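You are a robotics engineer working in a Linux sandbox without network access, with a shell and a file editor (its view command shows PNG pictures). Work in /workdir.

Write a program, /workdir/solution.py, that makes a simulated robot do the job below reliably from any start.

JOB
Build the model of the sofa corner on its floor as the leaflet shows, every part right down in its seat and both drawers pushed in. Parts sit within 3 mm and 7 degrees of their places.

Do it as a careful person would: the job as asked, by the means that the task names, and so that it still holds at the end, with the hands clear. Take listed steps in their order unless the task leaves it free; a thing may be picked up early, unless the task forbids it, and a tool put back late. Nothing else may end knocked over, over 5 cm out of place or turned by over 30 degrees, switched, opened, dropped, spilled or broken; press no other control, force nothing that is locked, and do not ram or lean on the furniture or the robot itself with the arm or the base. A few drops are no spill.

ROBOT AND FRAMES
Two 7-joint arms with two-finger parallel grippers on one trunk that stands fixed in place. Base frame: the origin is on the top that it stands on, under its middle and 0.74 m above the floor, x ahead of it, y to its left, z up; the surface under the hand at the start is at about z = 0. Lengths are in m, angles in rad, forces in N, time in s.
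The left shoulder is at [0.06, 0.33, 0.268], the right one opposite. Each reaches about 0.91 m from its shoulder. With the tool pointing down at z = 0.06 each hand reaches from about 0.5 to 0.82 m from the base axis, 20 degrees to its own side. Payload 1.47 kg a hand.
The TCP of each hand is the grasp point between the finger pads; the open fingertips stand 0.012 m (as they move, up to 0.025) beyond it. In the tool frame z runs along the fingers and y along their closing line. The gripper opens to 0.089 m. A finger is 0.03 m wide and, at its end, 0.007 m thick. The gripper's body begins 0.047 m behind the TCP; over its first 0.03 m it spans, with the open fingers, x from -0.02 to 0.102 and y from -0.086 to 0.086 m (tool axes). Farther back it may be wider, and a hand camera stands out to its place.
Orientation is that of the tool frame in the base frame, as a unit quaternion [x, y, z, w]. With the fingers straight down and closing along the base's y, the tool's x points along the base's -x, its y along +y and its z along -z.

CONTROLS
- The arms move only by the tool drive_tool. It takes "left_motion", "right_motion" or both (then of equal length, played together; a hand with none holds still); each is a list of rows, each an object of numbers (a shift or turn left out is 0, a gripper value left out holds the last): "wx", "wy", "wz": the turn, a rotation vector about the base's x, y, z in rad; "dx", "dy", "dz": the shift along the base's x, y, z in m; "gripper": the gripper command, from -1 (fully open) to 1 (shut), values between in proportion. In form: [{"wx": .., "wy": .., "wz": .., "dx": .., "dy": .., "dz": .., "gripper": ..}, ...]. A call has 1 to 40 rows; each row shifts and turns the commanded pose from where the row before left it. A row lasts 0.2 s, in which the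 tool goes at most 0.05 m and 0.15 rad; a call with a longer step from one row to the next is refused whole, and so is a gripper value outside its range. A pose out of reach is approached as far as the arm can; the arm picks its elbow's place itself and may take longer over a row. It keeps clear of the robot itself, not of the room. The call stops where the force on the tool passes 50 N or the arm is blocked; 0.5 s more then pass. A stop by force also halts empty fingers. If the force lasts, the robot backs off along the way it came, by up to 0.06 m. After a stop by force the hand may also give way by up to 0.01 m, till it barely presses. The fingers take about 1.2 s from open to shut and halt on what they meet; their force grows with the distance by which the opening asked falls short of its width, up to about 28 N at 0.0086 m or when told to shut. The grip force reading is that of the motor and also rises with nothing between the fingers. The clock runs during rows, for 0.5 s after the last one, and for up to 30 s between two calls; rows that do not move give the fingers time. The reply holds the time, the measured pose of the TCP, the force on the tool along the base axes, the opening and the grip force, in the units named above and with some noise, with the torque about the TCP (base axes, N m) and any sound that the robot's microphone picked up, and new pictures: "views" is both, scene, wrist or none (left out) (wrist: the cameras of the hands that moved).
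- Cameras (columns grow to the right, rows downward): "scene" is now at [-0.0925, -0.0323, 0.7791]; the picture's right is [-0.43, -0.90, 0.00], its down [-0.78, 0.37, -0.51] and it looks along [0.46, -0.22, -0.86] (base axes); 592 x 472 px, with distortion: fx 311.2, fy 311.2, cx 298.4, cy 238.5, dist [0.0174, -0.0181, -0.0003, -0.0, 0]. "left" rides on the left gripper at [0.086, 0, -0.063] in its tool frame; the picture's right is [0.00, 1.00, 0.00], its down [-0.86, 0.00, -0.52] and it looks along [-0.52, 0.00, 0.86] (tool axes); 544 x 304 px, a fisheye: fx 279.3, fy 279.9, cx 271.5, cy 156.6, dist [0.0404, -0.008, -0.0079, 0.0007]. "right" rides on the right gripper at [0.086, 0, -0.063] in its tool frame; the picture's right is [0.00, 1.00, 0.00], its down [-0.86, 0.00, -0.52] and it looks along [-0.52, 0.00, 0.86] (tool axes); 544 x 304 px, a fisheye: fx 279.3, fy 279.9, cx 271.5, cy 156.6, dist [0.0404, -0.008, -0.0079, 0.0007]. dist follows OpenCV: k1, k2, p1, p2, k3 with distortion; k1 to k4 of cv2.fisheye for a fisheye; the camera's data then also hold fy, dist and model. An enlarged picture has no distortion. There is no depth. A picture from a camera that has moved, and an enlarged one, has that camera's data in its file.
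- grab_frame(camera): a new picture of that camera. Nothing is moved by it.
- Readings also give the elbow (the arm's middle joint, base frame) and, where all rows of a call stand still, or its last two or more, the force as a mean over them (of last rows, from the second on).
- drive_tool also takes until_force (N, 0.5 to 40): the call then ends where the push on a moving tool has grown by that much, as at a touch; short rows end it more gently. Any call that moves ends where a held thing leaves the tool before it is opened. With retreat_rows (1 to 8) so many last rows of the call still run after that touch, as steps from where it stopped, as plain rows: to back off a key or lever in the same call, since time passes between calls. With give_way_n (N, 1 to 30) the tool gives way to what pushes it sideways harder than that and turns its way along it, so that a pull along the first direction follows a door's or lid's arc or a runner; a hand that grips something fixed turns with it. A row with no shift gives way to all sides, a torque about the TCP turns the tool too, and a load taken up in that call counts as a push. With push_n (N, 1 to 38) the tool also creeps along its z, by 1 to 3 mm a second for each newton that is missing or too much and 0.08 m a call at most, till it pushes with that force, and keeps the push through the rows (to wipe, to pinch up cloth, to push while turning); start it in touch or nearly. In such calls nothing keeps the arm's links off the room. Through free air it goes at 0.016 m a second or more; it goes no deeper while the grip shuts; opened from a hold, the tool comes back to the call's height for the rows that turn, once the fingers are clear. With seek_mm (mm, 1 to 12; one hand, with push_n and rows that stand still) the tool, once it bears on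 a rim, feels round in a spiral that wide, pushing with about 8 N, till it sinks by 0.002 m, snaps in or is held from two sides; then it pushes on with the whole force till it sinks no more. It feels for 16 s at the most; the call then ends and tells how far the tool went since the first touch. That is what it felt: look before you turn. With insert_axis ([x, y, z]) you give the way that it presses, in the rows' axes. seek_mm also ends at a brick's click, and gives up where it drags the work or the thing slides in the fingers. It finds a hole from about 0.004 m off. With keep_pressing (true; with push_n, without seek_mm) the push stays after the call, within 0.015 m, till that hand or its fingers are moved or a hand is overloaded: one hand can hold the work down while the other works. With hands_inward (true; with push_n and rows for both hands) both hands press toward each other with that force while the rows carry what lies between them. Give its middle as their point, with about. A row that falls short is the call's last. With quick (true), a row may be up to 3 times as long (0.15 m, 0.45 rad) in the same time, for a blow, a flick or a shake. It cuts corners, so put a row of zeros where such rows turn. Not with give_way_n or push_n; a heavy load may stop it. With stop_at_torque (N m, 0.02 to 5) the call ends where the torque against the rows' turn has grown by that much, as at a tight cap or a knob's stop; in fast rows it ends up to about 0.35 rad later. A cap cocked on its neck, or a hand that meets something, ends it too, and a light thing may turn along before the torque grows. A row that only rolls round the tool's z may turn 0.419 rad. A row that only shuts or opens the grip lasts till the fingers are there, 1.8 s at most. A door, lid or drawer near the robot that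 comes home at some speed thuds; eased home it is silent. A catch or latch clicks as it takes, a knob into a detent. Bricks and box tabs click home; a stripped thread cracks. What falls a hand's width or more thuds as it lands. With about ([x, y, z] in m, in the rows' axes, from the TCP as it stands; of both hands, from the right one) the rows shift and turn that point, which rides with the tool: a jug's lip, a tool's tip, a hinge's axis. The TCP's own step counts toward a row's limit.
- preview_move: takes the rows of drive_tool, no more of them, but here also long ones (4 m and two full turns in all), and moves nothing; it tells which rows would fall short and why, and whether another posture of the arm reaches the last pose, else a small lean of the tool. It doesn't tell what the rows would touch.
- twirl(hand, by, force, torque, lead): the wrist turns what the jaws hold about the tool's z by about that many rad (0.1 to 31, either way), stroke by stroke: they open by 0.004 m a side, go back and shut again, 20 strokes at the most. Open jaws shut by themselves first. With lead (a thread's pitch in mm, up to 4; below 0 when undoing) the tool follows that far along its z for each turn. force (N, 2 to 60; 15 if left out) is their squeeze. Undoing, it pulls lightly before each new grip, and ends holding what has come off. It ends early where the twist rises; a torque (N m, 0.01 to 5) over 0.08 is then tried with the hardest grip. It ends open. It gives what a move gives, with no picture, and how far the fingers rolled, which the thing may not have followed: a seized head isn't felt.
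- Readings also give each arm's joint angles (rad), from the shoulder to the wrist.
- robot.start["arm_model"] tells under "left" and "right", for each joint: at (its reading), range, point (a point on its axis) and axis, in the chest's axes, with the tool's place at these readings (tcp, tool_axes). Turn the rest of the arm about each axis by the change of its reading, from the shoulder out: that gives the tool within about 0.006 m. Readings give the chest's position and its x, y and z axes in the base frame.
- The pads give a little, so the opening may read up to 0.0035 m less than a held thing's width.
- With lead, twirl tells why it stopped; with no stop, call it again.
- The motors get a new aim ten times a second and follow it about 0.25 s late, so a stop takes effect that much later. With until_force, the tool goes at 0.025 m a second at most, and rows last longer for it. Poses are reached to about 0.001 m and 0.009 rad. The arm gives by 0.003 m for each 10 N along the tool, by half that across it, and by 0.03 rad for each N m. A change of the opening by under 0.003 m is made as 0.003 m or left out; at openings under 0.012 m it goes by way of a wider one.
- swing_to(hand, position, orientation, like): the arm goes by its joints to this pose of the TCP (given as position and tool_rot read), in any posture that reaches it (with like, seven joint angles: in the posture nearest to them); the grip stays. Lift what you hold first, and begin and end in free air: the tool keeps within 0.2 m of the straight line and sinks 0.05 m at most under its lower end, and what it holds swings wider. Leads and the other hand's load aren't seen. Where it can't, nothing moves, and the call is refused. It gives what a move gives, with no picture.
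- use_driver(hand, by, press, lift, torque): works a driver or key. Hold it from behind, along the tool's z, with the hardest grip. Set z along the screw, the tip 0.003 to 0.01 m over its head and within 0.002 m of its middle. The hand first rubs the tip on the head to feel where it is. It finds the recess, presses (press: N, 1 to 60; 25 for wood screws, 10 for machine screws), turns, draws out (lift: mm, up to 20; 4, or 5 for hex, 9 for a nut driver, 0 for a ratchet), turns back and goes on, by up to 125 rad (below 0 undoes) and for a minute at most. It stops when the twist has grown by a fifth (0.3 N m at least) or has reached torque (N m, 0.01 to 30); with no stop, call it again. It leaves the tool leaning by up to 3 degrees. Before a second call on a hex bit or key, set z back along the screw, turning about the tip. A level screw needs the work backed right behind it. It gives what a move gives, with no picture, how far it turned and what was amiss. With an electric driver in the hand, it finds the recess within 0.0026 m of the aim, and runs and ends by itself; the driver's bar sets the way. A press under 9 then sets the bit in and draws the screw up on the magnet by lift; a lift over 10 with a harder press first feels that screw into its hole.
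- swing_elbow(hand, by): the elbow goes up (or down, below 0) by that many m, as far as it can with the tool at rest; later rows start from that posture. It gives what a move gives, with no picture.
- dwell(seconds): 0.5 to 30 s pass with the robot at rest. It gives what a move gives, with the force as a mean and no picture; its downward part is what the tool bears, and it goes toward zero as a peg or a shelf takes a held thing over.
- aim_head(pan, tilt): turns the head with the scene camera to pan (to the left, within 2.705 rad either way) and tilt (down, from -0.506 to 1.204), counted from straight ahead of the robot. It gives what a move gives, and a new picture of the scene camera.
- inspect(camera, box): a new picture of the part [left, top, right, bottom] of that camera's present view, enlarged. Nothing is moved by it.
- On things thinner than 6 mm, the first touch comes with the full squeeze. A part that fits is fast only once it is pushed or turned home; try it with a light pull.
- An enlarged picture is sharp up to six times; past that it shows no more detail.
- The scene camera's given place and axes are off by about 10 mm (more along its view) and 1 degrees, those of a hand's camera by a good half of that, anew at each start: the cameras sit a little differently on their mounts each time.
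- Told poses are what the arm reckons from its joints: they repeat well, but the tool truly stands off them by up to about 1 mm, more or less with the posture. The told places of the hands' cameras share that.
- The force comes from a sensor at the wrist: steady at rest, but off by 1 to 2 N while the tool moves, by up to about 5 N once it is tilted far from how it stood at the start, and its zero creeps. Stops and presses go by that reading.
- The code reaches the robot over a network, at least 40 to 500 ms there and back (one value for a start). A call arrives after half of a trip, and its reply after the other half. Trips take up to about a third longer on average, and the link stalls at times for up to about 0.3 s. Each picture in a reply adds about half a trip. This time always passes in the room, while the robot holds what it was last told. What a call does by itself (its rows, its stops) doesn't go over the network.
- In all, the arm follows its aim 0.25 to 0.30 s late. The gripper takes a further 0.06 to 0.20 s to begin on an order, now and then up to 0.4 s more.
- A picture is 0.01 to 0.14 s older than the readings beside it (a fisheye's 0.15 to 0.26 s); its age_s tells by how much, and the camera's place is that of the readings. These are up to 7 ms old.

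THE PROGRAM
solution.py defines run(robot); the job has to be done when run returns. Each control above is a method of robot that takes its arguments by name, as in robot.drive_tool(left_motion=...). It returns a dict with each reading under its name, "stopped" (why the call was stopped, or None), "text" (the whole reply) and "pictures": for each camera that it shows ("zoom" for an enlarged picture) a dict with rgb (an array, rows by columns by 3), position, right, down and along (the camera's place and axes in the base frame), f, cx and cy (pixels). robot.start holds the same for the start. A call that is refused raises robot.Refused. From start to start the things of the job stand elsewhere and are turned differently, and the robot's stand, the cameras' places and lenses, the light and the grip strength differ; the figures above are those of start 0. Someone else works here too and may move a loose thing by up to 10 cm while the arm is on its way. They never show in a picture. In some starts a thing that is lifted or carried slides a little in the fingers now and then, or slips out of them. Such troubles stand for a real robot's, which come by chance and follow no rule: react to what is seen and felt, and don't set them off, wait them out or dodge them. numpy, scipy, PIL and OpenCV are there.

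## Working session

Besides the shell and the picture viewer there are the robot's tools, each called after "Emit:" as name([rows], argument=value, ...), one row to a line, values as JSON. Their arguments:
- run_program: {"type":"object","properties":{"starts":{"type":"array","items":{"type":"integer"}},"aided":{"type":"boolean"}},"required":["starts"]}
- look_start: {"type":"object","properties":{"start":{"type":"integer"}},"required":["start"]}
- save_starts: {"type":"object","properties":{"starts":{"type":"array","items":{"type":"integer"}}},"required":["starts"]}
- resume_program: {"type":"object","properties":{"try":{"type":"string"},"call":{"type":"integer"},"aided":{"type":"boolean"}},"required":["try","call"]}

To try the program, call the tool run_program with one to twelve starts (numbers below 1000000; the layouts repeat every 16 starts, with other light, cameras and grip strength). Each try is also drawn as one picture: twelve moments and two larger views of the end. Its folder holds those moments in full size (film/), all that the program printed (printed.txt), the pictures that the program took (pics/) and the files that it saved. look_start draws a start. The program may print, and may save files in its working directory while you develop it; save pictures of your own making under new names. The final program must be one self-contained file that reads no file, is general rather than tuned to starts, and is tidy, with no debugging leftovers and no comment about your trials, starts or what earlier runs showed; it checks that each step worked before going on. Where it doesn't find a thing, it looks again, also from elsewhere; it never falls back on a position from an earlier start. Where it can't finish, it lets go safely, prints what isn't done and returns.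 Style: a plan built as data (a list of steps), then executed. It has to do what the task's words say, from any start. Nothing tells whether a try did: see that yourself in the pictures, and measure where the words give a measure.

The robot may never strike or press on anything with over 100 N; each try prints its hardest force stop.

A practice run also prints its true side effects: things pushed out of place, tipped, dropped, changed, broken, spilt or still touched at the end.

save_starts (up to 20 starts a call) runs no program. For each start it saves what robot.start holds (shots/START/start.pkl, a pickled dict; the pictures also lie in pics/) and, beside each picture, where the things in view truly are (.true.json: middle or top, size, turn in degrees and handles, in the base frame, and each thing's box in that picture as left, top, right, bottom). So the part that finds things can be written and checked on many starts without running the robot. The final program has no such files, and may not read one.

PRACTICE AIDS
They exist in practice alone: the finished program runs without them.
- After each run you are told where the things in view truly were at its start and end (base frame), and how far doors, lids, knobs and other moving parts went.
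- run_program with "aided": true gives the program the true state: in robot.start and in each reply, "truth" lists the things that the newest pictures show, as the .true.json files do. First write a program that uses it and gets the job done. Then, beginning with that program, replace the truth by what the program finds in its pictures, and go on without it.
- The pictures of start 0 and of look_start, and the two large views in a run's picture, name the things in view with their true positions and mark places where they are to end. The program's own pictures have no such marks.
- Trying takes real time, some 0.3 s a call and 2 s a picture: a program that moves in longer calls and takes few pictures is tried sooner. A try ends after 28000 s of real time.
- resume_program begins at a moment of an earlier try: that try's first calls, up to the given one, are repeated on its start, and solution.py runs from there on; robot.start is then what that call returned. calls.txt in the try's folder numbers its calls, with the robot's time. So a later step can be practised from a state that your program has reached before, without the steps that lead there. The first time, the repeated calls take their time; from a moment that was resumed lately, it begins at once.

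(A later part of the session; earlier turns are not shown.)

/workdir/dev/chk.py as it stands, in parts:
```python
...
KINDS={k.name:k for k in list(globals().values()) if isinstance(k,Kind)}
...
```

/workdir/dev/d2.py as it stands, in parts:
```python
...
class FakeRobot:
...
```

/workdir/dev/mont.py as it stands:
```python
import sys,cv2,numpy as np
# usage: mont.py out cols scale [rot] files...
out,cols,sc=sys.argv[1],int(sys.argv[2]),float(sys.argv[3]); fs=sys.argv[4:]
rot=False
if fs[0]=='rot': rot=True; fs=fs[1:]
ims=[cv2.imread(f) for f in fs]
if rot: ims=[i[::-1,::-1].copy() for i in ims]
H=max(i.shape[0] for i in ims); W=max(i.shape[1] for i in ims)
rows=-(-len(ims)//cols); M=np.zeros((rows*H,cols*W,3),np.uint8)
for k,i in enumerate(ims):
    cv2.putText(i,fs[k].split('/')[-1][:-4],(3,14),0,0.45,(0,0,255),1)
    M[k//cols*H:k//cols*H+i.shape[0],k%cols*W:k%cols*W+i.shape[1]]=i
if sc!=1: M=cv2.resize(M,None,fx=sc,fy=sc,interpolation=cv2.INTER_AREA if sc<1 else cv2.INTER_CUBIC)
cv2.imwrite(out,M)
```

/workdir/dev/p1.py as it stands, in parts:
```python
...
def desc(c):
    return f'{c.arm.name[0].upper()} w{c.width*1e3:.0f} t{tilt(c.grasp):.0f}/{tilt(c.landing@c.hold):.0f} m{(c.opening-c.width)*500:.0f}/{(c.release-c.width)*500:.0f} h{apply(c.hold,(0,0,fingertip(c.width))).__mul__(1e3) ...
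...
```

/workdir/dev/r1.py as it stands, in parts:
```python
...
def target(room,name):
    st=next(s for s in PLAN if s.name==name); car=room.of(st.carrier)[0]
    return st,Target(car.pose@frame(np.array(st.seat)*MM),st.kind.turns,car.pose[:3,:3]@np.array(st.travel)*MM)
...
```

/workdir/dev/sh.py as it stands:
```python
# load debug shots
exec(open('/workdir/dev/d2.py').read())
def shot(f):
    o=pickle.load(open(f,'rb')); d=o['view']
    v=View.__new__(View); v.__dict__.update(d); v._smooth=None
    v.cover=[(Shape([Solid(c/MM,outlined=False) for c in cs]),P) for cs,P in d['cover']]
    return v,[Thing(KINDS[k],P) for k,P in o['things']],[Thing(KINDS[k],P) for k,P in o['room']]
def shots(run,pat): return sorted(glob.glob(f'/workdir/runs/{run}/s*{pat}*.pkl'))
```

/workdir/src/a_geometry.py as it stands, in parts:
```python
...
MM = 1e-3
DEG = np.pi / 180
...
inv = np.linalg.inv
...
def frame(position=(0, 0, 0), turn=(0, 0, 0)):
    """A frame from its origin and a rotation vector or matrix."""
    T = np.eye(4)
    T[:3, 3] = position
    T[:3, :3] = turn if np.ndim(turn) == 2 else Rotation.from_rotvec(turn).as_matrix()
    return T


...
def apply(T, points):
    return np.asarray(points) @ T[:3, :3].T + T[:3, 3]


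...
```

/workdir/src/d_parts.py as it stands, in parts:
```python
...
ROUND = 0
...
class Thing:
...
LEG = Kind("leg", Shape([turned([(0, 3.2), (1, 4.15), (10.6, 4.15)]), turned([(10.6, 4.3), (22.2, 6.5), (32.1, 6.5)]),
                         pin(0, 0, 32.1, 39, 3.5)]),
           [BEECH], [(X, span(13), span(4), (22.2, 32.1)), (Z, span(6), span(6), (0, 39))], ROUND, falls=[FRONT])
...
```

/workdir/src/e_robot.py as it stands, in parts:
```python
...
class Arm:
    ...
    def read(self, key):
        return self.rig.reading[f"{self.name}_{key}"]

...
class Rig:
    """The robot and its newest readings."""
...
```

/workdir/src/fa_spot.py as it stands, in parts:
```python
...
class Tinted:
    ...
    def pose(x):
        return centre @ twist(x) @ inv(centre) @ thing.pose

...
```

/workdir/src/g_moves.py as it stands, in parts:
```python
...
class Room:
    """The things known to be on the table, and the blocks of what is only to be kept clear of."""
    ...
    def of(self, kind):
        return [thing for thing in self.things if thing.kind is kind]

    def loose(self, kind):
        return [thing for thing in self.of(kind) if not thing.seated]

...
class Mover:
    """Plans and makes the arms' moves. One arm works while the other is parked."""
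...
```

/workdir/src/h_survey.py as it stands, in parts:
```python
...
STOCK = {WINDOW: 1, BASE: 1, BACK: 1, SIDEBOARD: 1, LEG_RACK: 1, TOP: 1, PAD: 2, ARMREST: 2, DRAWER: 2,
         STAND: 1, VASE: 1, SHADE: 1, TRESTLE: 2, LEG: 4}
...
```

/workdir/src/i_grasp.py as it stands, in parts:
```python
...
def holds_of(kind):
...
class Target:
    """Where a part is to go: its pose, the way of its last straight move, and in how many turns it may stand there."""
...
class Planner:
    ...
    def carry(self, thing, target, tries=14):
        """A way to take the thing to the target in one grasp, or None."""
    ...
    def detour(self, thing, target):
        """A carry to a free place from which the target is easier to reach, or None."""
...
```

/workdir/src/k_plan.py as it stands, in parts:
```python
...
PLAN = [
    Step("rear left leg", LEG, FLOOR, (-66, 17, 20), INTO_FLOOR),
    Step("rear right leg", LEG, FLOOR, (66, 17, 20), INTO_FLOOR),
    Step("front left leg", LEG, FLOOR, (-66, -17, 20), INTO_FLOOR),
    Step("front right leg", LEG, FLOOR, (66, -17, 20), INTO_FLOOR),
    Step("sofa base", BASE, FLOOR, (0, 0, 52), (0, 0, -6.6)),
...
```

```bash
cd /workdir; dmesg 2>/dev/null | tail -3; cat /sys/fs/cgroup/memory.events /sys/fs/cgroup/memory.max /sys/fs/cgroup/memory.peak 2>/dev/null; sed -n '/== lamp stand/,$p' runs/035_start18/log.txt | cut -c1-200 | head -60
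```

```text
== lamp stand t 851.10 1067
carry R from [ 589. -668.   56.] w12 t-0/-0 m9/9 h[0, 0, 82] so22
look lamp stand [1.67 0.44 0.  ] -0.00 0.92 1.00
grip 11.50 11.80 [ 0.33 -0.06 -0.  ] 0.00 0.86 0.79
held lamp stand [ -0.01  -0.33  13.94   3.14 -59.45   0.2 ] 0.43 [11.27  1.61] 0.59 [ 13.94 -59.45] 0.82
floor [-0.18 -0.14  0.23 -0.21 -0.11  0.39] [0.17 0.16 0.37] 0.92 0.37
insert True short 11.42 off [  3.06   3.    11.42   4.61 -10.69  -0.09] [-0.4 -0.2  1.8]
held lamp stand [-0.03 -0.11 -0.01  0.97 -1.2  -0.12] 0.41 [2.57 0.41] 0.34 [  14.29 -129.81] 0.47
floor [-0.57  0.    0.09 -0.12 -0.08  0.45] [0.17 0.16 0.4 ] 0.93 0.32
insert True short 11.96 off [  2.56   2.17  11.96   7.03 -10.13  -0.  ] [-0.5 -0.5  0.8]
held lamp stand [-0.06 -0.31 -0.02  2.23 -1.8  -0.31] 0.48 [ 1.56 -2.42] 0.41 [  14.89 -169.79] 0.50
floor [-0.57  0.04  0.05 -0.11 -0.11  0.51] [0.17 0.16 0.4 ] 0.94 0.32
insert True short 11.82 off [ 4.12  3.35 11.82  9.17 -6.58  2.91] [-0.4 -0.4  1.1]
held lamp stand [  0.05  -0.14  11.95   2.71 -34.17  -0.  ] 0.31 [3.42 0.44] 0.42 [ 11.95 -34.17] 0.61
floor [-0.19  0.06  0.04 -0.06 -0.12  0.73] [0.17 0.16 0.4 ] 0.92 0.32
insert False short 0.39 off [-0.03  0.27  0.39  1.35 -4.81  0.55] [-0.6 -0.2  5.4]
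floor [-0.21  0.02  0.   -0.1  -0.11  0.5 ] [0.15 0.14 0.39] 0.89 0.36
after [-0.4   1.2  -0.01  9.    4.16 -0.  ] 0.58 0.74
== lampshade t 907.20 1120
carry R from [ 162. -624.   14.] w36 t-0/-0 m9/9 h[0, 0, 5] so24
look lampshade [0.7  0.18 0.  ] -0.00 0.95 1.00
grip 34.70 35.50 [-0.07 -1.67 -0.01] -0.00 0.93 0.70
held lampshade [ 0.02  0.    0.08 -0.34  2.92  0.08] 0.94 [0.13 2.89] 0.94 [0.12 6.42] 0.94
floor [-0.29  0.07  0.16  0.02 -0.15  0.08] [0.27 0.2  0.53] 0.83 0.38
carrier [ 0.34  1.16 -0.01 -0.02  0.03  0.  ] [0.32 0.35 0.39] 0.69 0.61
insert True short 0.51 off [-0.   -0.46  0.51 -3.54 -2.21  0.03] [ 0.1 -0.2  0.8]
floor [-0.15 -0.37  0.28 -0.18 -0.05  0.67] [0.24 0.19 0.45] 0.81 0.42
after [ 0.03 -0.17  0.05  0.6  -5.91  0.  ] 0.29 1.00
TROUBLE the lampshade is not to be seen in its seat
== lampshade t 940.10 1146
seen at lampshade [  0.41  -0.26   0.76  -5.96 -17.03  -2.05] 0.34 1.00
rivals lampshade [([0.0, 1.0, -0.0], np.float64(0.334)), ([-0.0, 1.0, 0.0], np.float64(0.343))]
rivals lampshade [([0.0, 1.0, -0.0], np.float64(0.292)), ([-0.0, 1.0, 0.0], np.float64(0.431))]
found lampshade [400.85  44.58  17.54] [-0.    1.    0.03] 158.23 ([0.67, 0.51, 0.83], 0.95)
== lampshade t 973.60 1170
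carry L from [401.  45.  18.] w36 t-28/60 m9/9 h[0, 7, 10] so24
look lampshade [1.14 0.43 0.  ] -1.01 0.76 1.00
grip 33.60 35.50 [ 0.89 -0.57 -0.48] 0.05 0.83 0.76
held lampshade [ 0.16 -0.04 -0.07 -0.31 -0.58 -0.15] 0.74 [-0.24 -0.04] 0.78 [  0.54 -32.31] 0.99
floor [ 0.4   0.26  0.4  -0.17 -0.44  0.2 ] [0.31 0.2  0.41] 0.85 0.34
carrier [0. 0. 0. 0. 0. 0.] [1.5 1.5 0.4] 0.00 0.00
insert True short 22.26 off [  0.05  -1.49  22.26 -13.69  -8.26  -4.7 ] [-2.7 -0.8 -2.1]
held lampshade [ 0.05 -0.01 -0.05 -0.38 -0.81 -0.01] 0.77 [-0.22 -0.41] 0.78 [  0.46 -31.72] 0.98
floor [ 0.45  0.16  0.47 -0.23 -0.32  0.42] [0.31 0.2  0.41] 0.85 0.36
carrier [0. 0. 0. 0. 0. 0.] [1.5 1.5 0.4] 0.00 0.00
insert True short 22.62 off [ 1.32 -1.78 22.62  1.93  1.38  0.75] [-3.3 -0.5 -2. ]
held lampshade [ 0.03 -0.01 -0.03 -0.35 -0.71 -0.01] 0.77 [-0.14 -0.45] 0.76 [  0.5  -30.84] 0.98
floor [ 0.43  0.16  0.31 -0.11 -0.52 -0.1 ] [0.31 0.2  0.4 ] 0.87 0.35
carrier [0. 0. 0. 0. 0. 0.] [1.5 1.5 0.4] 0.00 0.00
insert True short 22.83 off [ 0.59 -1.95 22.83  2.06 -0.71 -0.58] [-3.3 -0.4 -1.6]
held lampshade [ 0.01  0.01 -0.02 -0.33 -0.73  0.07] 0.75 [-0.09 -0.56] 0.74 [  0.51 -29.62] 0.97
floor [ 0.43  0.18  0.34 -0.15 -0.45  0.27] [0.32 0.2  0.39] 0.89 0.35
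carrier [0. 0. 0. 0. 0. 0.] [1.5 1.5 0.4] 0.00 0.00
insert True short 22.51 off [-0.27  0.75 22.51 -2.53  1.64 -4.48] [-3.2 -0.5 -1.4]
held lampshade [-0.02  0.01 -0.01 -0.27 -0.65  0.07] 0.75 [-0.05 -0.56] 0.76 [  0.55 -29.16] 0.99
floor [ 0.33  0.03  0.35 -0.13 -0.54  0.07] [0.31 0.19 0.37] 0.90 0.36
carrier [0. 0. 0. 0. 0. 0.] [1.5 1.5 0.4] 0.00 0.00
insert True short 22.72 off [-0.66 -1.76 22.72 -0.13 -2.89  0.74] [-3.1 -0.4 -1.8]
held lampshade [ 0.02  0.01 -0.02 -0.28 -0.7   0.12] 0.77 [-0.07 -0.55] 0.76 [  0.53 -27.61] 0.99
floor [ 0.47 -0.03  0.43 -0.15 -0.51  0.21] [0.33 0.2  0.39] 0.91 0.34
```

```bash
cd /workdir; rm -f pics/m.png; f=$(ls runs/035_start18/s*lampstand.jpg | head -7; ls runs/035_start18/s*lampshade.jpg | sed -n '3,4p'); echo $f | tr ' ' '\n' | xargs -n1 basename | tr '\n' ' '; python dev/mont.py pics/m.png 3 0.9 $f; python -c "
import cv2;print(cv2.imread('pics/m.png').shape)"
```

```text
s048_againtrestle_lampstand.jpg s049_againtrestle_lampstand.jpg s050_againtrestle_lampstand.jpg s059_look_lampstand.jpg s060_grip_lampstand.jpg s061_seat_lampstand.jpg s062_seat_lampstand.jpg s068_seat_lampshade.jpg s069_after_lampshade.jpg (1469, 1469, 3)
```

View /workdir/pics/m.png

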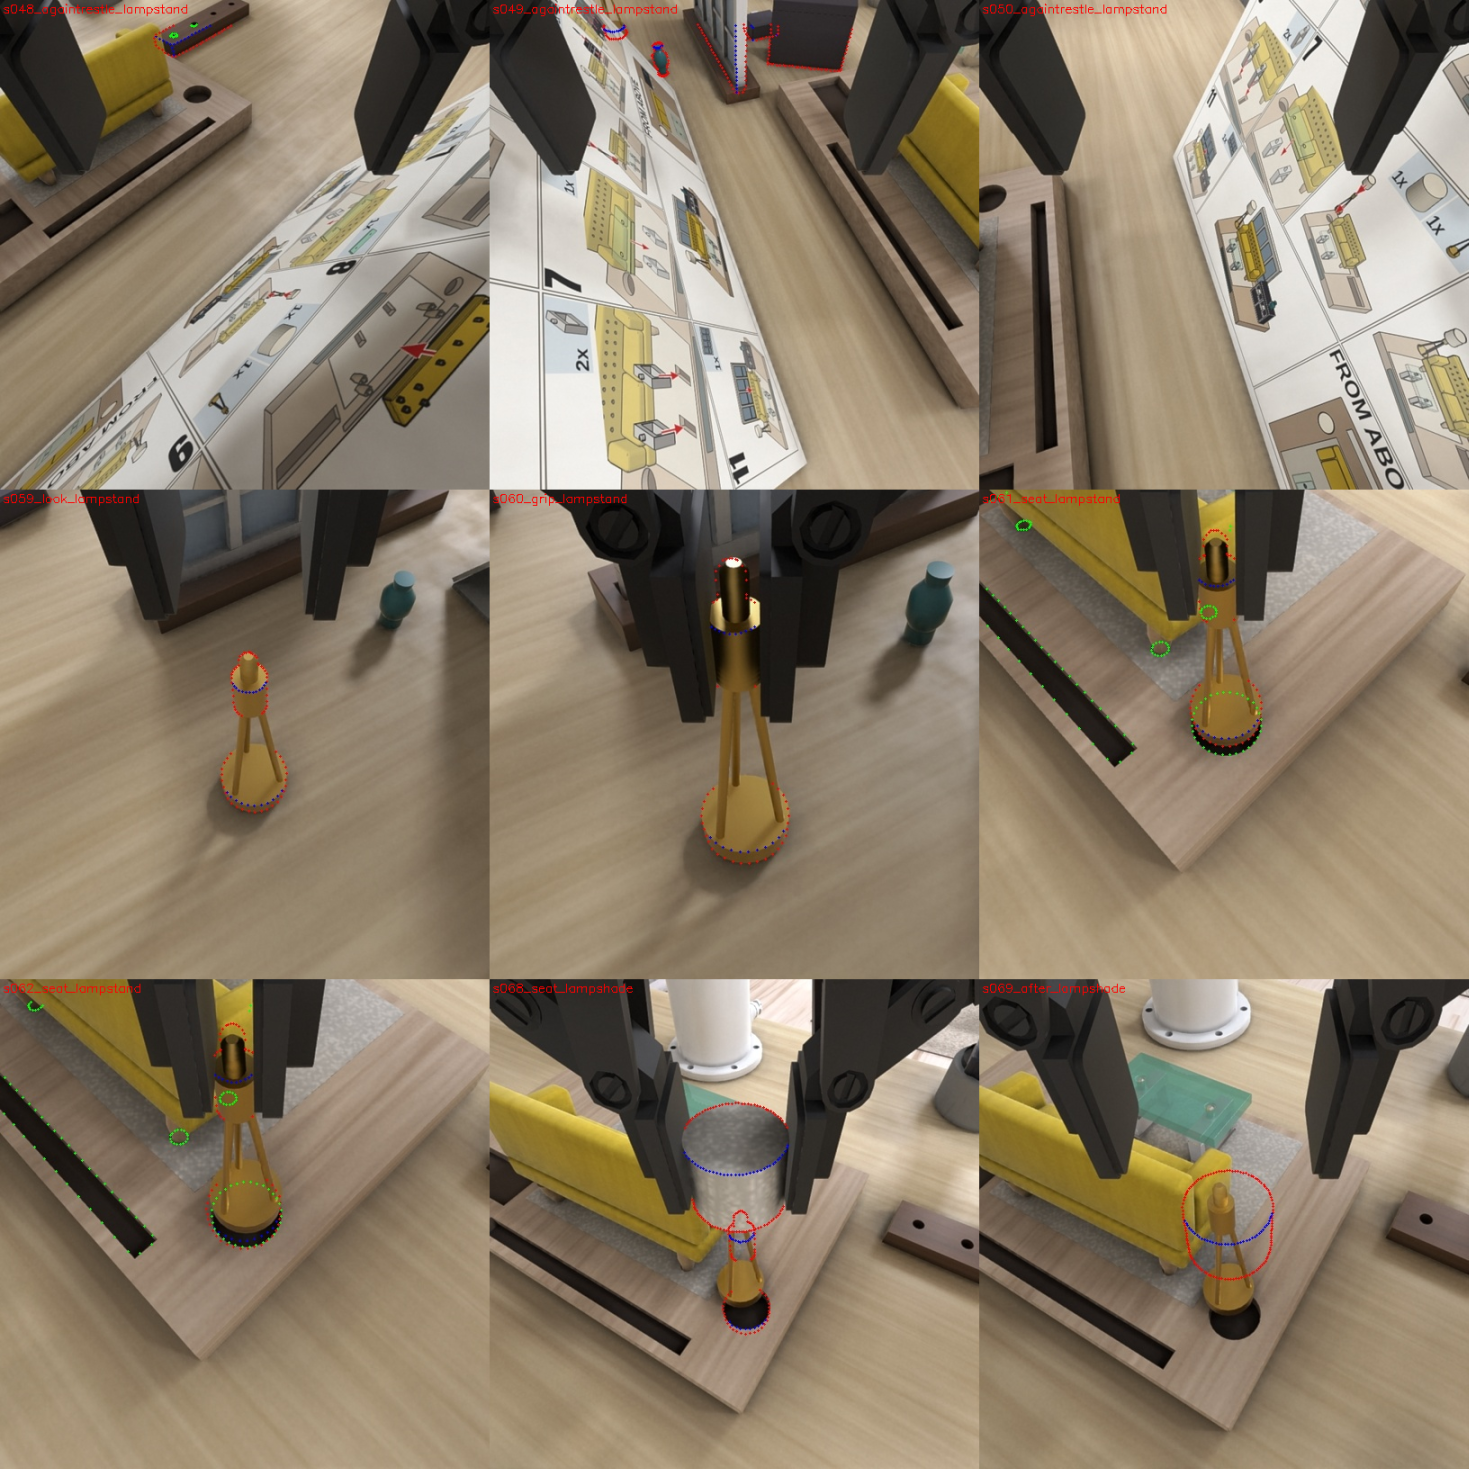

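```bash
cd /workdir; sed -n '/== sideboard/,$p' runs/035_start20/log.txt | cut -c1-170 | grep -v "^floor" | head -56; rm -f pics/m.png; f=$(ls runs/035_start20/s*_{grip,seat,after}_drawer.jpg | sort | sed -n '1,3p;7,10p;12,14p' | head -9); python dev/mont.py pics/m.png 3 0.8 $f
```

```text
== sideboard t 748.10 1051
carry R from [477. -32.  39.] w40 t-0/-0 m9/9 h[0, 0, 59] so22
look sideboard [ 0.1  -0.83  0.  ] -0.03 0.92 1.00
grip 39.90 40.00 [ 0.74 -0.46  0.  ] -0.08 0.85 0.84
held sideboard [-0.1   0.13  0.04  0.96  1.14 -1.71] 0.91 [0.1  1.15] 0.92 [0.1  1.43] 0.92
insert False short -0.19 off [ 0.42 -0.17 -0.19  2.05  0.42 -1.27] [-1.  -0.8  2. ]
after [ 0.32  0.11 -0.21 -1.68 -5.16 -2.  ] 0.97 0.88
== vase t 778.60 1070
carry R from [ 334. -170.   18.] w19 t-0/-0 m9/9 h[0, 0, 14] so19
look vase [0.25 0.66 0.  ] 0.00 0.94 1.00
grip 18.90 19.00 [ 0.42 -0.11 -0.  ] -0.00 0.97 0.76
held vase [-0.   -0.08  0.07  0.2  -1.32 -0.04] 0.96 [ 0.18 -1.06] 0.96 [ 0.12 -5.66] 0.97
carrier [ 0.29  0.06 -0.17  0.17  0.05 -3.99] [0.18 0.2  0.27] 0.87 0.63
insert True short 0.89 off [ 0.32  0.11  0.89  5.33  0.26 -3.29] [-0.7 -0.2 -0.1]
after [-0.14 -0.51  0.2  -0.73  0.68  0.  ] 0.96 0.80
== left drawer t 807.60 1099
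carry R from [ 348. -362.   10.] w12 t-0/-0 m9/9 h[0, -30, 3] so47
look drawer [-0.38  0.16  0.  ] 0.19 0.97 0.72
grip 11.90 12.00 [-0.13  1.98  0.  ] -0.12 0.76 0.27
held drawer [ 0.05 -0.01  0.01  0.02 -1.36  0.05] 0.68 [ 0.01 -1.51] 0.69 [ 0.21 -6.34] 0.67
carrier [ 0.14  0.56  0.09 -0.12  0.06 -0.76] [0.66 0.83 0.35] 0.99 0.03
insert True short 31.68 off [-31.69   0.43   0.09  -1.05  -5.94  -1.02] [-1.2  0.2 -0.3]
held drawer [ 0.04 -0.01  0.02  0.13 -0.62 -0.3 ] 0.70 [ 0.02 -0.77] 0.71 [ 0.09 -2.65] 0.71
carrier [ 0.62  0.58  0.12 -0.16  0.08 -1.02] [0.63 0.85 0.36] 0.99 0.04
insert True short 30.97 off [-30.97  -0.32   0.39   1.08   1.31   1.57] [-0.7  0.7 -0.2]
held drawer [ 0.03 -0.02 -0.04  0.05 -2.81 -0.07] 0.71 [-0.14 -2.4 ] 0.76 [  0.18 -10.96] 0.70
carrier [ 0.65  0.37  0.09 -0.12  0.07 -0.79] [0.62 0.81 0.36] 0.99 0.04
insert True short 33.79 off [-33.79  -0.22  -2.12   0.76  -1.39  -0.71] [-1.   0.3 -0.2]
held drawer [ 0.02 -0.07 -0.04  0.07 -2.62  0.01] 0.82 [-0.22 -1.18] 0.83 [  0.27 -12.52] 0.73
carrier [ 0.69  0.78  0.16 -0.2   0.1  -1.21] [0.72 0.93 0.36] 0.99 0.03
insert True short 29.26 off [-29.26   0.66   2.27   2.77   3.88  -0.03] [-1.   0.3 -0.3]
held drawer [ 0.01 -0.02 -0.02 -0.   -1.77  0.07] 0.75 [-0.45  0.89] 0.53 [  0.49 -19.18] 0.67
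carrier [ 0.72  0.27  0.09 -0.12  0.07 -0.74] [0.58 0.77 0.36] 0.80 0.06
insert True short 31.33 off [-31.33   1.05  -0.1   -1.23   0.22  -2.76] [-1.   0.3 -0.1]
held drawer [-0.06 -0.01 -0.12  0.   -2.6   0.07] 0.77 [-0.41  0.  ] 0.49 [  0.51 -20.08] 0.71
carrier [ 0.65  0.68  0.14 -0.18  0.09 -1.11] [0.65 0.88 0.36] 0.99 0.04
insert True short 9.54 off [-9.54 -1.54  0.41 -1.05 -2.47 -2.47] [-0.9 -0.6  0.5]
held drawer [ 0.14  0.01  0.17  0.06  1.22 -0.21] 0.66 [0.44 0.66] 0.65 [   2.03 -131.58] 0.72
carrier [-0.11  0.22  0.02 -0.03  0.   -0.1 ] [0.8  0.78 0.36] 0.80 0.04
insert False short -3.30 off [ 3.3  -0.78 -3.73 -1.2  -1.13  6.67] [-1.  -0.2 -0.2]
after [ 0.1   0.43 -0.02  3.37  4.42 -1.96] 0.55 0.52
== right drawer t 885.20 1155
carry R from [ 391. -261.   10.] w12 t-0/-0 m9/9 h[0, -30, 3] so47
look drawer [-0.09  0.47  0.  ] -0.32 0.91 0.74
grip 11.90 12.00 [-0.14 -2.72 -0.01] 0.57 0.79 0.23
held drawer [ 0.05 -0.06  0.02  0.   -1.24  0.37] 0.77 [ 0.03 -1.46] 0.77 [ 0.22 -6.3 ] 0.77
carrier [ 0.    0.02  0.   -0.    0.02 -0.21] [1.08 0.84 0.36] 0.71 0.04
insert False short -3.37 off [ 3.37 -0.58  0.88  0.7  -2.15 -1.03] [-1.4 -0.5  0.9]
after [-0.37  0.51  0.09 -2.5   1.75 -3.  ] 0.44 0.29
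TROUBLE the drawer is not to be seen in its seat
== right drawer t 915.50 1172
seen at drawer [ 0.65  0.33  1.58  4.34  5.97 -1.35] 0.49 0.23
rivals drawer [([0.0, 0.0, 1.0], np.float64(0.127)), ([0.0, 0.0, 1.0], np.float64(0.154))]
== right drawer t 1122.00 1436
rivals drawer [([0.0, 0.0, 1.0], np.float64(0.137)), ([0.0, 0.0, 1.0], np.float64(0.164))]
```

View /workdir/pics/m.png

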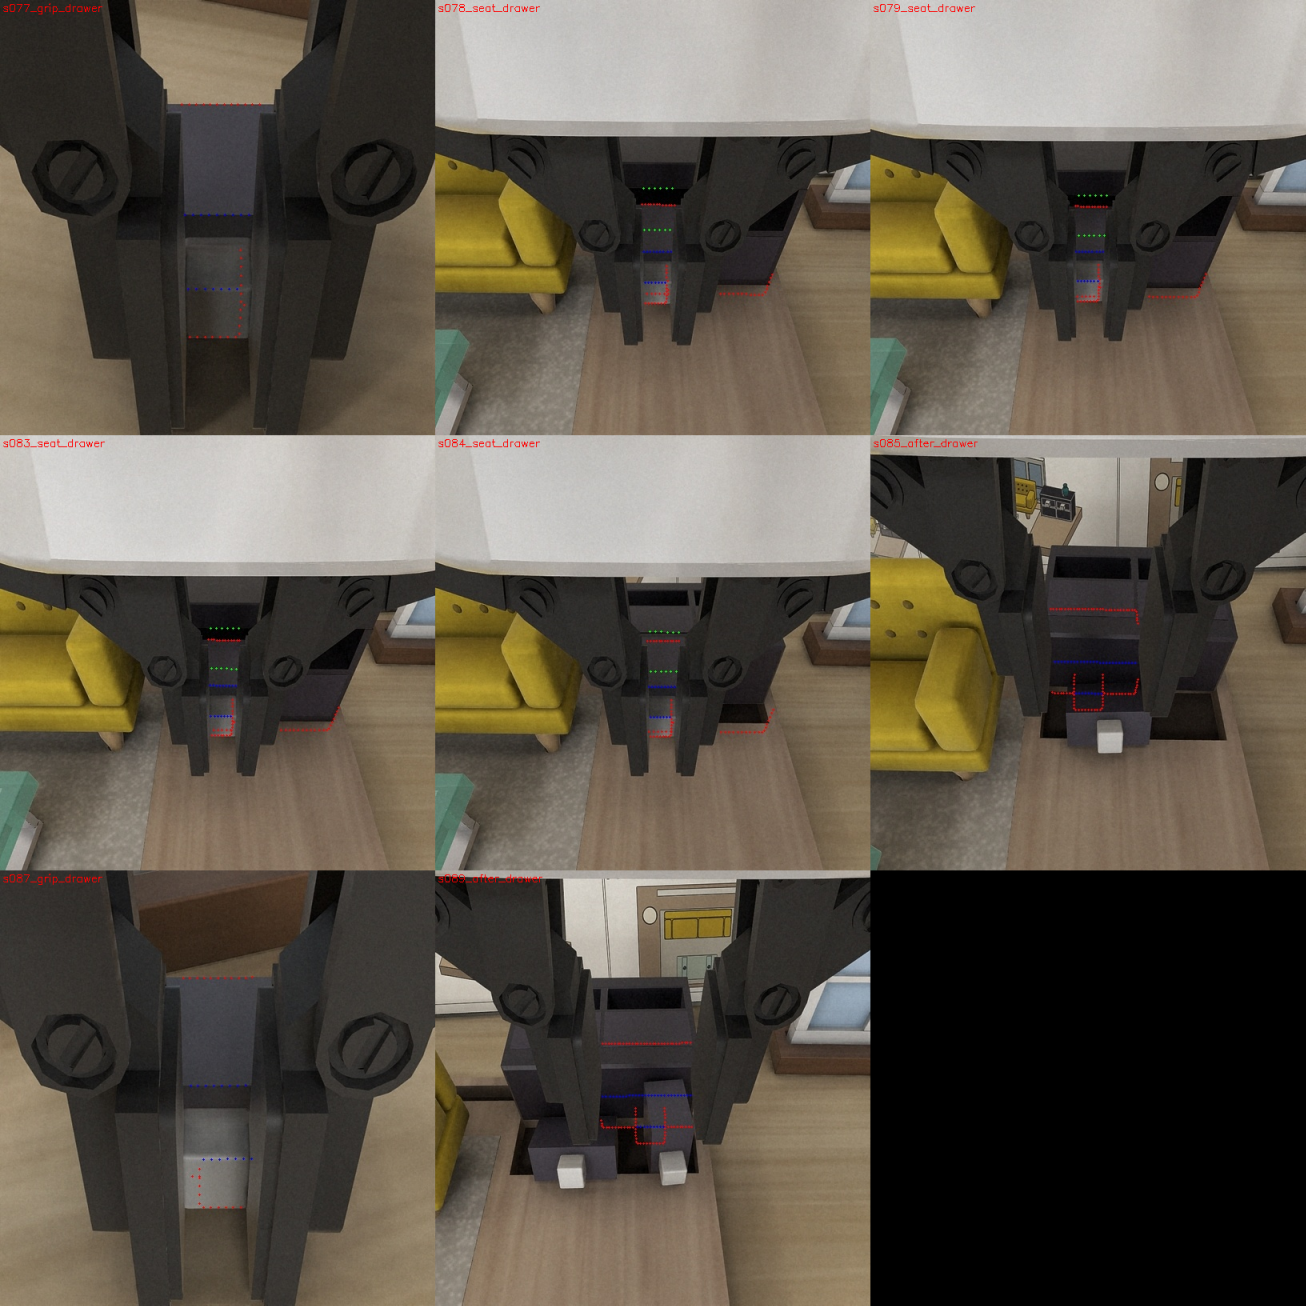

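```bash
cd /workdir; cat dev/d2.py | head -30; cat > dev/u1.py <<'EOF'
exec(open('/workdir/dev/sh.py').read())
import collections
rows=collections.defaultdict(list)
for d in sorted(glob.glob('/workdir/runs/035_start*')):
    per=[]
    for f in sorted(glob.glob(d+'/s*_grip_*.pkl')):
        o=pickle.load(open(f,'rb')); tool=o['view']['tool']; k,P=o['things'][0]; kind=KINDS[k]
        L=inv(tool)@P
        ax=np.argmax(np.abs(L[1,:3]))
        if kind.turns==ROUND and ax!=2:
            y=apply(L,(0,0,(inv(L)@np.r_[0,0,0.015,1])[2]))[1]; yaw=0
        else:
            g=min((g for g in kind.grips if g[0]==ax), key=lambda g:abs(apply(L,np.mean(g[1:],1)*MM)[0]))
            y=apply(L,np.mean(g[1:],1)*MM)[1]; yaw=np.arcsin(L[0,ax]*np.sign(L[1,ax]))
        arm='L' if o['state']['arms'][1][4] else 'R'
        rows[k].append((y*1e3,yaw/DEG)); per.append(f'{arm}{k[:3]}{y*1e3:+.1f}')
    print(d[-7:],' '.join(per))
for k,v in rows.items():
    v=np.array(v); print(k,len(v),v.mean(0).round(2),v.std(0).round(2),np.abs(v).max(0).round(2))
EOF
python dev/u1.py
```

```text
# offline access to survey2.pkl
exec(open('/workdir/dev/chk.py').read().split("if __name__")[0])
LOG=[]
class FakeRobot:
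    class Refused(Exception): pass
    def __init__(s,n): s.start=pickle.load(open(f'/workdir/shots/{n%16}/start.pkl','rb'))
def load2(n,views=True):
    o=pickle.load(open(latest(n),'rb'))
    rig=Rig(FakeRobot(n)); room=Room(rig); room.things=[Thing(KINDS[k],P) for k,P in o['room']]
    T=[]
    if views:
        for d in o['views']:
            v=View.__new__(View); v.__dict__.update(d); v._smooth=None
            v.cover=[(Shape([Solid(c/MM,outlined=False) for c in cs]),P) for cs,P in d['cover']]
            k=0 if 'tool' not in d else 1+int(norm(v.eye[:2]-rig.arms[1].chain.foot[:2])<norm(v.eye[:2]-rig.arms[0].chain.foot[:2]))
            T.append(Tinted(v,o['tint'][k]))
    return rig,room,T
start16 Lleg-0.3 Rleg+0.1 Rleg+0.1 Rleg-0.2 Rbas-0.0 Rpad+0.1 Rpad+0.1 Rbac-0.1 Rarm+0.1 Rarm+0.1 Rtre+0.1 Rtre+0.2 Rtab+0.0
start17 Lleg+0.0 Lleg-0.1 Lleg-0.4
start18 Rleg+0.0 Rleg-0.0 Rleg-0.3 Rleg-0.1 Rbas-0.1 Rpad-0.1 Rpad-0.1 Rbac-0.2 Rarm-0.1 Rarm-0.1 Rtre-0.1 Rtre-0.1 Rtab-0.4 Rlam+0.3 Rlam-0.1 Llam-0.1 Rlam-0.3 Rlam-0.1
start19 Rleg+0.2 Rleg+0.5 Lleg+0.3 Lleg+0.4 Lbas+0.3 Lpad+0.3 Lpad+0.2 Lpad+0.3 Lbac+0.4 Lbac+0.5 Lbac+0.5 Larm+0.4 Larm+0.4 Larm+0.3 Ltre+0.3 Rtre+0.3 Ltab+0.2 Rlam+0.9 Rlam+0.4 Rsid+0.3 Rvas+0.5 Rdra-0.4 Rdra+0.5 Rwin+0.6
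start20 Lleg+0.5 Lleg-0.5 Lleg+0.1 Lleg-0.2 Lbas-0.1 Lpad-0.1 Lpad-0.1 Lbac-0.2 Larm-0.1 Larm-0.1 Ltre-0.1 Rtre-0.0 Ltab-0.0 Llam+0.0 Rlam+0.1 Rsid-0.3 Rvas+0.1 Rdra+2.2 Rdra-3.0
start21 Lleg+0.3 Rleg+1.3 Lleg+0.2
start22 Rleg-0.0 Rleg-0.2 Rleg-0.6 Rleg-0.2 Rbas-0.3 Lpad-0.0 Lpad-0.0 Lbac-0.2 Larm-0.1 Rarm-0.2 Rtre-0.2 Rtre-0.2 Rtre-0.1 Rtre-0.3 Rtab-0.3 Rlam-0.8 Rlam-0.2 Rsid-0.3 Rvas-0.3 Rdra-0.2 Rdra-0.2 Rdra-0.1 Rdra-0.2 Rdra-1.0 Rwin-0.1
start23 Rleg-0.2 Lleg-0.0 Rleg-0.3 Lleg+0.3 Lbas+0.0 Lpad+0.2 Lpad+0.1 Lbac+0.0 Lbac-0.0 Larm+0.2 Larm+0.0 Rtre-0.2 Ltre+0.2 Ltab+0.2 Rlam-0.7 Rlam-0.2 Rsid-0.4 Rvas-0.1 Rdra+0.5 Rdra+0.4 Rwin-0.4
start24 Rleg+0.2 Rleg+0.6 Rleg+0.4 Rleg+0.6 Rbas+0.5 Rpad+0.5 Rpad+0.4 Rbac+0.4 Rarm+0.6 Rarm+0.5 Rtre+0.5 Rtre+0.6 Rtab+0.5 Rlam+0.6 Rlam+0.5 Rsid+0.3 Rvas+0.6 Rdra+0.6 Rdra+0.6 Rwin+0.9
start26 Lleg+0.1 Rleg-0.2 Rleg-0.1
start28 Lleg+0.2 Rleg-0.1 Lleg-0.3 Lleg-0.5 Lbas-0.2 Lpad-0.2 Lpad-0.2 Lpad-0.2 Lbac-0.4 Larm-0.2 Larm-0.2 Ltre-0.2 Rtre-0.4
start30 Lleg+0.2 Rleg+0.3 Rleg+0.7 Rleg+0.3 Rbas+0.3 Rpad+0.4 Rpad+1.0 Lbac-0.0 Larm+0.1 Rarm+0.7 Rtre+0.6 Rtre+0.4 Rtab+0.8 Rlam+0.5 Rlam+0.7 Rsid+0.5 Rvas+1.0 Rdra+0.7 Rdra+0.1 Rwin+1.1
leg 45 [0.07 0.  ] [0.36 0.  ] [1.29 0.  ]
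base 9 [0.05 0.03] [0.24 0.16] [0.45 0.37]
pad 20 [ 0.12 -0.02] [0.31 0.24] [1.02 0.91]
back 12 [0.06 0.08] [0.3  0.12] [0.53 0.31]
armrest 19 [0.12 0.08] [0.28 0.21] [0.71 0.6 ]
trestle 20 [0.06 0.03] [0.3  0.28] [0.62 0.66]
table top 8 [0.12 0.01] [0.38 0.15] [0.84 0.25]
lamp stand 7 [0.11 0.  ] [0.6 0. ] [0.9 0. ]
lampshade 10 [0.07 0.  ] [0.34 0.  ] [0.72 0.  ]
sideboard 6 [ 0.01 -0.13] [0.34 0.09] [0.48 0.22]
vase 6 [0.29 0.  ] [0.44 0.  ] [0.98 0.  ]
drawer 15 [ 0.02 -0.01] [1.06 0.64] [2.99 1.78]
window 5 [ 0.42 -0.07] [0.55 0.09] [1.11 0.16]
```

```bash
cd /workdir; cat dev/p1.py dev/r1.py; /usr/bin/time -v python dev/p1.py 1 2>&1 | grep -i "maximum res\|elapsed\|^1\b" | cut -c1-200
```

```text
# offline planning of the whole job
exec(open('/workdir/dev/d2.py').read())
def setup(n):
    rig=Rig(FakeRobot(n)); room=Room(rig); room.things=[Thing(KINDS[k],P) for k,P in pickle.load(open(f'/workdir/dev/set/room{n}.pkl','rb'))]
    room.add_wall(room.of(LEAFLET)[0]); room.fence()
    for a in rig.arms: a.table_tint=0
    mv=Mover(rig,room); return rig,room,mv,Planner(room,mv)
def tilt(T):
    return np.copysign(np.arccos(np.clip(-T[2,2],-1,1)),T[2,0])/DEG
def desc(c):
    return f'{c.arm.name[0].upper()} w{c.width*1e3:.0f} t{tilt(c.grasp):.0f}/{tilt(c.landing@c.hold):.0f} m{(c.opening-c.width)*500:.0f}/{(c.release-c.width)*500:.0f} h{apply(c.hold,(0,0,fingertip(c.width))).__mul__(1e3).round().astype(int).tolist()} so{norm(c.standoff)*1e3:.0f}'
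if __name__=='__main__':
  verbose='v' in sys.argv
  for n in [int(a) for a in sys.argv[1:] if a!='v']:
    rig,room,mv,pl=setup(n); placed=[]; t0=time.time(); out=[]
    for st in PLAN:
        car=room.of(st.carrier)[0]; t1=time.time()
        tg=Target(car.pose@frame(np.array(st.seat)*MM),st.kind.turns,car.pose[:3,:3]@np.array(st.travel)*MM)
        cands=[t for t in room.of(st.kind) if t not in placed]; c=None; how=''
        for th in cands:
            c=pl.carry(th,tg)
            if c: break
        if not c:
            for th in cands:
                d=pl.detour(th,tg)
                if d: how=f"DETOUR {th.middle[:2].round(2)} {desc(d)} to {d.landing[:2,3].round(2)} "; th.pose=d.landing; c=pl.carry(th,tg); break
        if not c and not how:
            for th in cands:
                d=pl.shove(th)
                if d: how=f"DRAG {th.middle[:2].round(3)} {desc(d)} to {d.landing[:2,3].round(3)} "; th.pose=d.landing; c=pl.carry(th,tg); break
        if not c: how+=f'FAIL {th.middle[:2].round(3)}'; th.pose=tg.pose
        else: how+=desc(c); th.pose=c.landing
        placed.append(th)
        odd=not c or 'DETOUR' in how or ' t0/0 m9' not in how.replace('-0','0')
        if verbose or odd: print('  ',n,st.name,how,f'{time.time()-t1:.1f}s')
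    print(n,'done',round(time.time()-t0),'s')
exec(open('/workdir/dev/p1.py').read().split("if __name__")[0])
def fromrun(run,n):
    rig=Rig(FakeRobot(n)); room=Room(rig); room.things=[Thing(KINDS[k],P,s) for k,P,s in pickle.load(open(f'/workdir/runs/{run}/room.pkl','rb'))]
    room.add_wall(room.of(LEAFLET)[0]); room.fence()
    for a in rig.arms: a.table_tint=0
    mv=Mover(rig,room); return rig,room,mv,Planner(room,mv)
def target(room,name):
    st=next(s for s in PLAN if s.name==name); car=room.of(st.carrier)[0]
    return st,Target(car.pose@frame(np.array(st.seat)*MM),st.kind.turns,car.pose[:3,:3]@np.array(st.travel)*MM)
if __name__=='__main__':
    for k in STOCK:
        if k.grips: print(k.name,[tuple(r[2,:3].round(1)) for r in k.rests],regrips(k))
```

```bash
cd /workdir; cat > dev/u2.py <<'EOF'
exec(open('/workdir/dev/r1.py').read().split("if __name__")[0])
import resource
def rss(): return resource.getrusage(resource.RUSAGE_SELF).ru_maxrss//1024
def load(f):
    n=int(f.split('start')[1].split('/')[0]); s=pickle.load(open(f,'rb')); s=s.get('state',s)
    rig=Rig(FakeRobot(n)); R=Room(rig); R.things=[Thing(KINDS[k],*m) for k,*m in s['things']]
    R.fixtures,R.bounds,R.wall,R.sides=s['fixtures'],s['bounds'],s['wall'],s['sides']
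    for a,x in zip(rig.arms,s['arms']): a.fix,a.table_tint,a.offsets,a.mount,a.parked=x
    mv=Mover(rig,R); return rig,R,mv,Planner(R,mv)
def states(run): return sorted(glob.glob(f'/workdir/runs/{run}/state_*.pkl'),key=lambda f:float(f.split('state_')[1][:-4]))
if __name__=='__main__':
    print('start',rss())
    for k in STOCK:
        if k.grips: print(k.name,len(holds_of(k).costs),rss(),end='; ')
    rig,room,mv,pl=load(states('035_start17')[-1]); st,tg=target(room,'front right leg')
    th=room.loose(LEG)[0]; t0=time.time(); c=pl.carry(th,tg); print(c and desc(c),rss(),time.time()-t0)
    if not c: c=pl.detour(th,tg); print(c and desc(c),rss(),time.time()-t0)
EOF
python dev/u2.py
```

```text
Traceback (most recent call last):
  File "/workdir/dev/u2.py", line 1, in <module>
    exec(open('/workdir/dev/r1.py').read().split("if __name__")[0])
    ~~~~^^^^^^^^^^^^^^^^^^^^^^^^^^^^^^^^^^^^^^^^^^^^^^^^^^^^^^^^^^^
  File "<string>", line 1
    exec(open('/workdir/dev/p1.py').read().split("
                                                 ^
SyntaxError: unterminated string literal (detected at line 1)
```

```bash
cd /workdir; python - <<'EOF'
s=open('dev/u2.py').read().split('\n',1)[1]
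s='''exec(open('/workdir/dev/p1.py').read().split("if __n"+"ame__")[0])
def target(room,name):
    st=next(s for s in PLAN if s.name==name); car=room.of(st.carrier)[0]
    return st,Target(car.pose@frame(np.array(st.seat)*MM),st.kind.turns,car.pose[:3,:3]@np.array(st.travel)*MM)
'''+s
open('dev/u2.py','w').write(s)
EOF
python dev/u2.py
```

```text
start 95
window 4304 104; base 4176 104; back 10040 111; sideboard 17648 111; table top 6928 111; pad 13656 111; armrest 20864 111; drawer 17632 117; lamp stand 5896 117; vase 5100 117; lampshade 2678 117; trestle 13314 117; leg 5041 117; R w13 t-0/-0 m9/9 h[0, 0, 20] so22 599 8.042025327682495
```

```bash
cd /workdir; sed -n '/== front right leg/,$p' runs/035_start26/log.txt | cut -c1-170 | head -12; echo; sed -n '/== table top/,$p' runs/035_start16/log.txt | cut -c1-170 | head -16; echo;  sed -n '/== right trestle/,$p' runs/035_start28/log.txt | cut -c1-150 | grep -v "^rivals\|^floor" | head -40; rm -f pics/m.png; python dev/mont.py pics/m.png 3 0.8 $(ls runs/035_start26/s*again*.jpg | head -3; ls runs/035_start16/s*again*.jpg | head -3;  ls runs/035_start28/s*again*.jpg | head -3)
```

```text
== front right leg t 364.90 674
TROUBLE the leg can't be taken as it was seen
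== front right leg t 364.90 758
found leg [ 150.65 -295.17    6.16] [-0.    0.99  0.11] 118.37 ([0.45, 0.33, 0.49], 0.85)
== front right leg t 420.40 776
TROUBLE the leg can't be taken as it was seen
== front right leg t 420.40 817
found leg [ 150.63 -295.03    6.16] [-0.    0.99  0.11] 118.52 ([0.47, 0.51, 0.35], 0.85)
== front right leg t 475.00 835
TROUBLE the leg can't be taken as it was seen
== front right leg t 475.00 871
found leg [ 150.77 -295.14    6.16] [-0.    0.99  0.11] 118.39 ([0.47, 0.31, 0.51], 0.86)

== table top t 728.90 906
carry R from [ 131. -714.    4.] w54 t-0/-0 m9/9 h[0, 0, 3] so21
look table top [-0.74 -0.12 -0.  ] 0.01 0.98 1.00
grip 54.10 53.60 [ 0.01 -0.92  0.  ] -0.21 0.93 0.88
slip 20.40 stopped in row 19 (right hand): the held thing left the tool; the commanded pose is now the measured one [ 338.23 -437.83  136.15]
TROUBLE the table top slipped out of the fingers
== table top t 754.10 918
found table top [ 344.74 -471.27    4.25] [0. 0. 1.] 172.81 ([0.92, 0.92, 0.87], 0.84)
== table top t 794.40 938
TROUBLE the table top can't be taken as it was seen
== table top t 794.40 988
found table top [ 344.89 -471.26    4.25] [0. 0. 1.] 172.75 ([0.93, 0.91, 0.88], 0.93)
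== table top t 846.90 1006
TROUBLE the table top can't be taken as it was seen
== table top t 846.90 1048
found table top [ 344.82 -471.38    4.25] [0. 0. 1.] 172.77 ([0.92, 0.9, 0.9], 0.92)

== right trestle t 712.80 1000
carry R from [ 226. -273.   25.] w12 t-30/-30 m9/9 h[0, 6, 27] so22
look trestle [-0.57  0.07 -0.  ] 0.01 0.78 1.00
grip 12.00 12.00 [-0.54 -0.01  0.31] -0.32 0.70 0.76
held trestle [-0.05  0.1  -0.19  1.13  0.63 -0.18] 0.80 [-0.28 -0.18] 0.78 [-0.31 -1.92] 0.78
insert True short 3.64 off [ 1.33 -0.12  3.64  3.74 -6.39 -8.86] [-0.4 -0.4 -0.6]
after [ 0.37 -0.   -0.03 -0.89 -1.66 -2.37] 0.53 0.78
TROUBLE the trestle is not to be seen in its seat
== right trestle t 750.00 1025
seen at trestle [ -0.47   0.48   1.47 -15.04   5.23  -2.71] 0.55 0.82
found trestle [548.24 171.41  24.  ] [0. 1. 0.] 176.53 ([0.7, 0.51, 0.6], 0.51)
== right trestle t 865.30 1163
TROUBLE the trestle can't be taken as it was seen
== right trestle t 865.30 1189
found trestle [551.92 167.08  25.  ] [0. 0. 1.] 4.11 ([0.18, 0.63, 0.38, 0.62, 0.63], 0.47)
== right trestle t 1105.50 1431
TROUBLE the trestle can't be taken as it was seen
== right trestle t 1105.50 1446
found trestle [552.61 167.73  25.  ] [0. 0. 1.] 1.88 ([0.37, 0.6, 0.2, 0.57, 0.67], 0.48)
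== right trestle t 1340.50 1596
carry R from [553. 168.  25.] w48 t60/60 m9/5 h[5, 0, 45] so22
look trestle [-6.57  0.84 -0.  ] -2.10 0.43 1.00
TROUBLE the trestle is not where it was seen
== right trestle t 1377.00 1604
found trestle [554.69  40.24  24.  ] [0. 1. 0.] -179.99 ([0.08, 0.75], 0.58)
== right trestle t 1408.10 1617
TROUBLE the trestle can't be taken as it was seen
== right trestle t 1408.10 1626
found trestle [549.92  31.22  25.  ] [0. 0. 1.] -0.41 ([0.61], 0.59)
== right trestle t 1458.00 1643
carry L from [550.  31.  25.] w48 t-0/-0 m9/9 h[-16, 0, 31] so22
look trestle [0.7  7.18 0.  ] 0.40 0.37 0.74
TROUBLE the trestle is not where it was seen
== right trestle t 1470.50 1647
found trestle [548.78  41.84  25.  ] [0. 0. 1.] -0.76 ([0.65], 0.7)
== right trestle t 1505.90 1661
carry R from [549.  42.  25.] w48 t-0/-0 m9/9 h[-16, 0, 31] so22
look trestle [ 2.68 -3.07  0.  ] -9.36 0.42 0.74
TROUBLE the trestle is not where it was seen
== right trestle t 1524.10 1667
```

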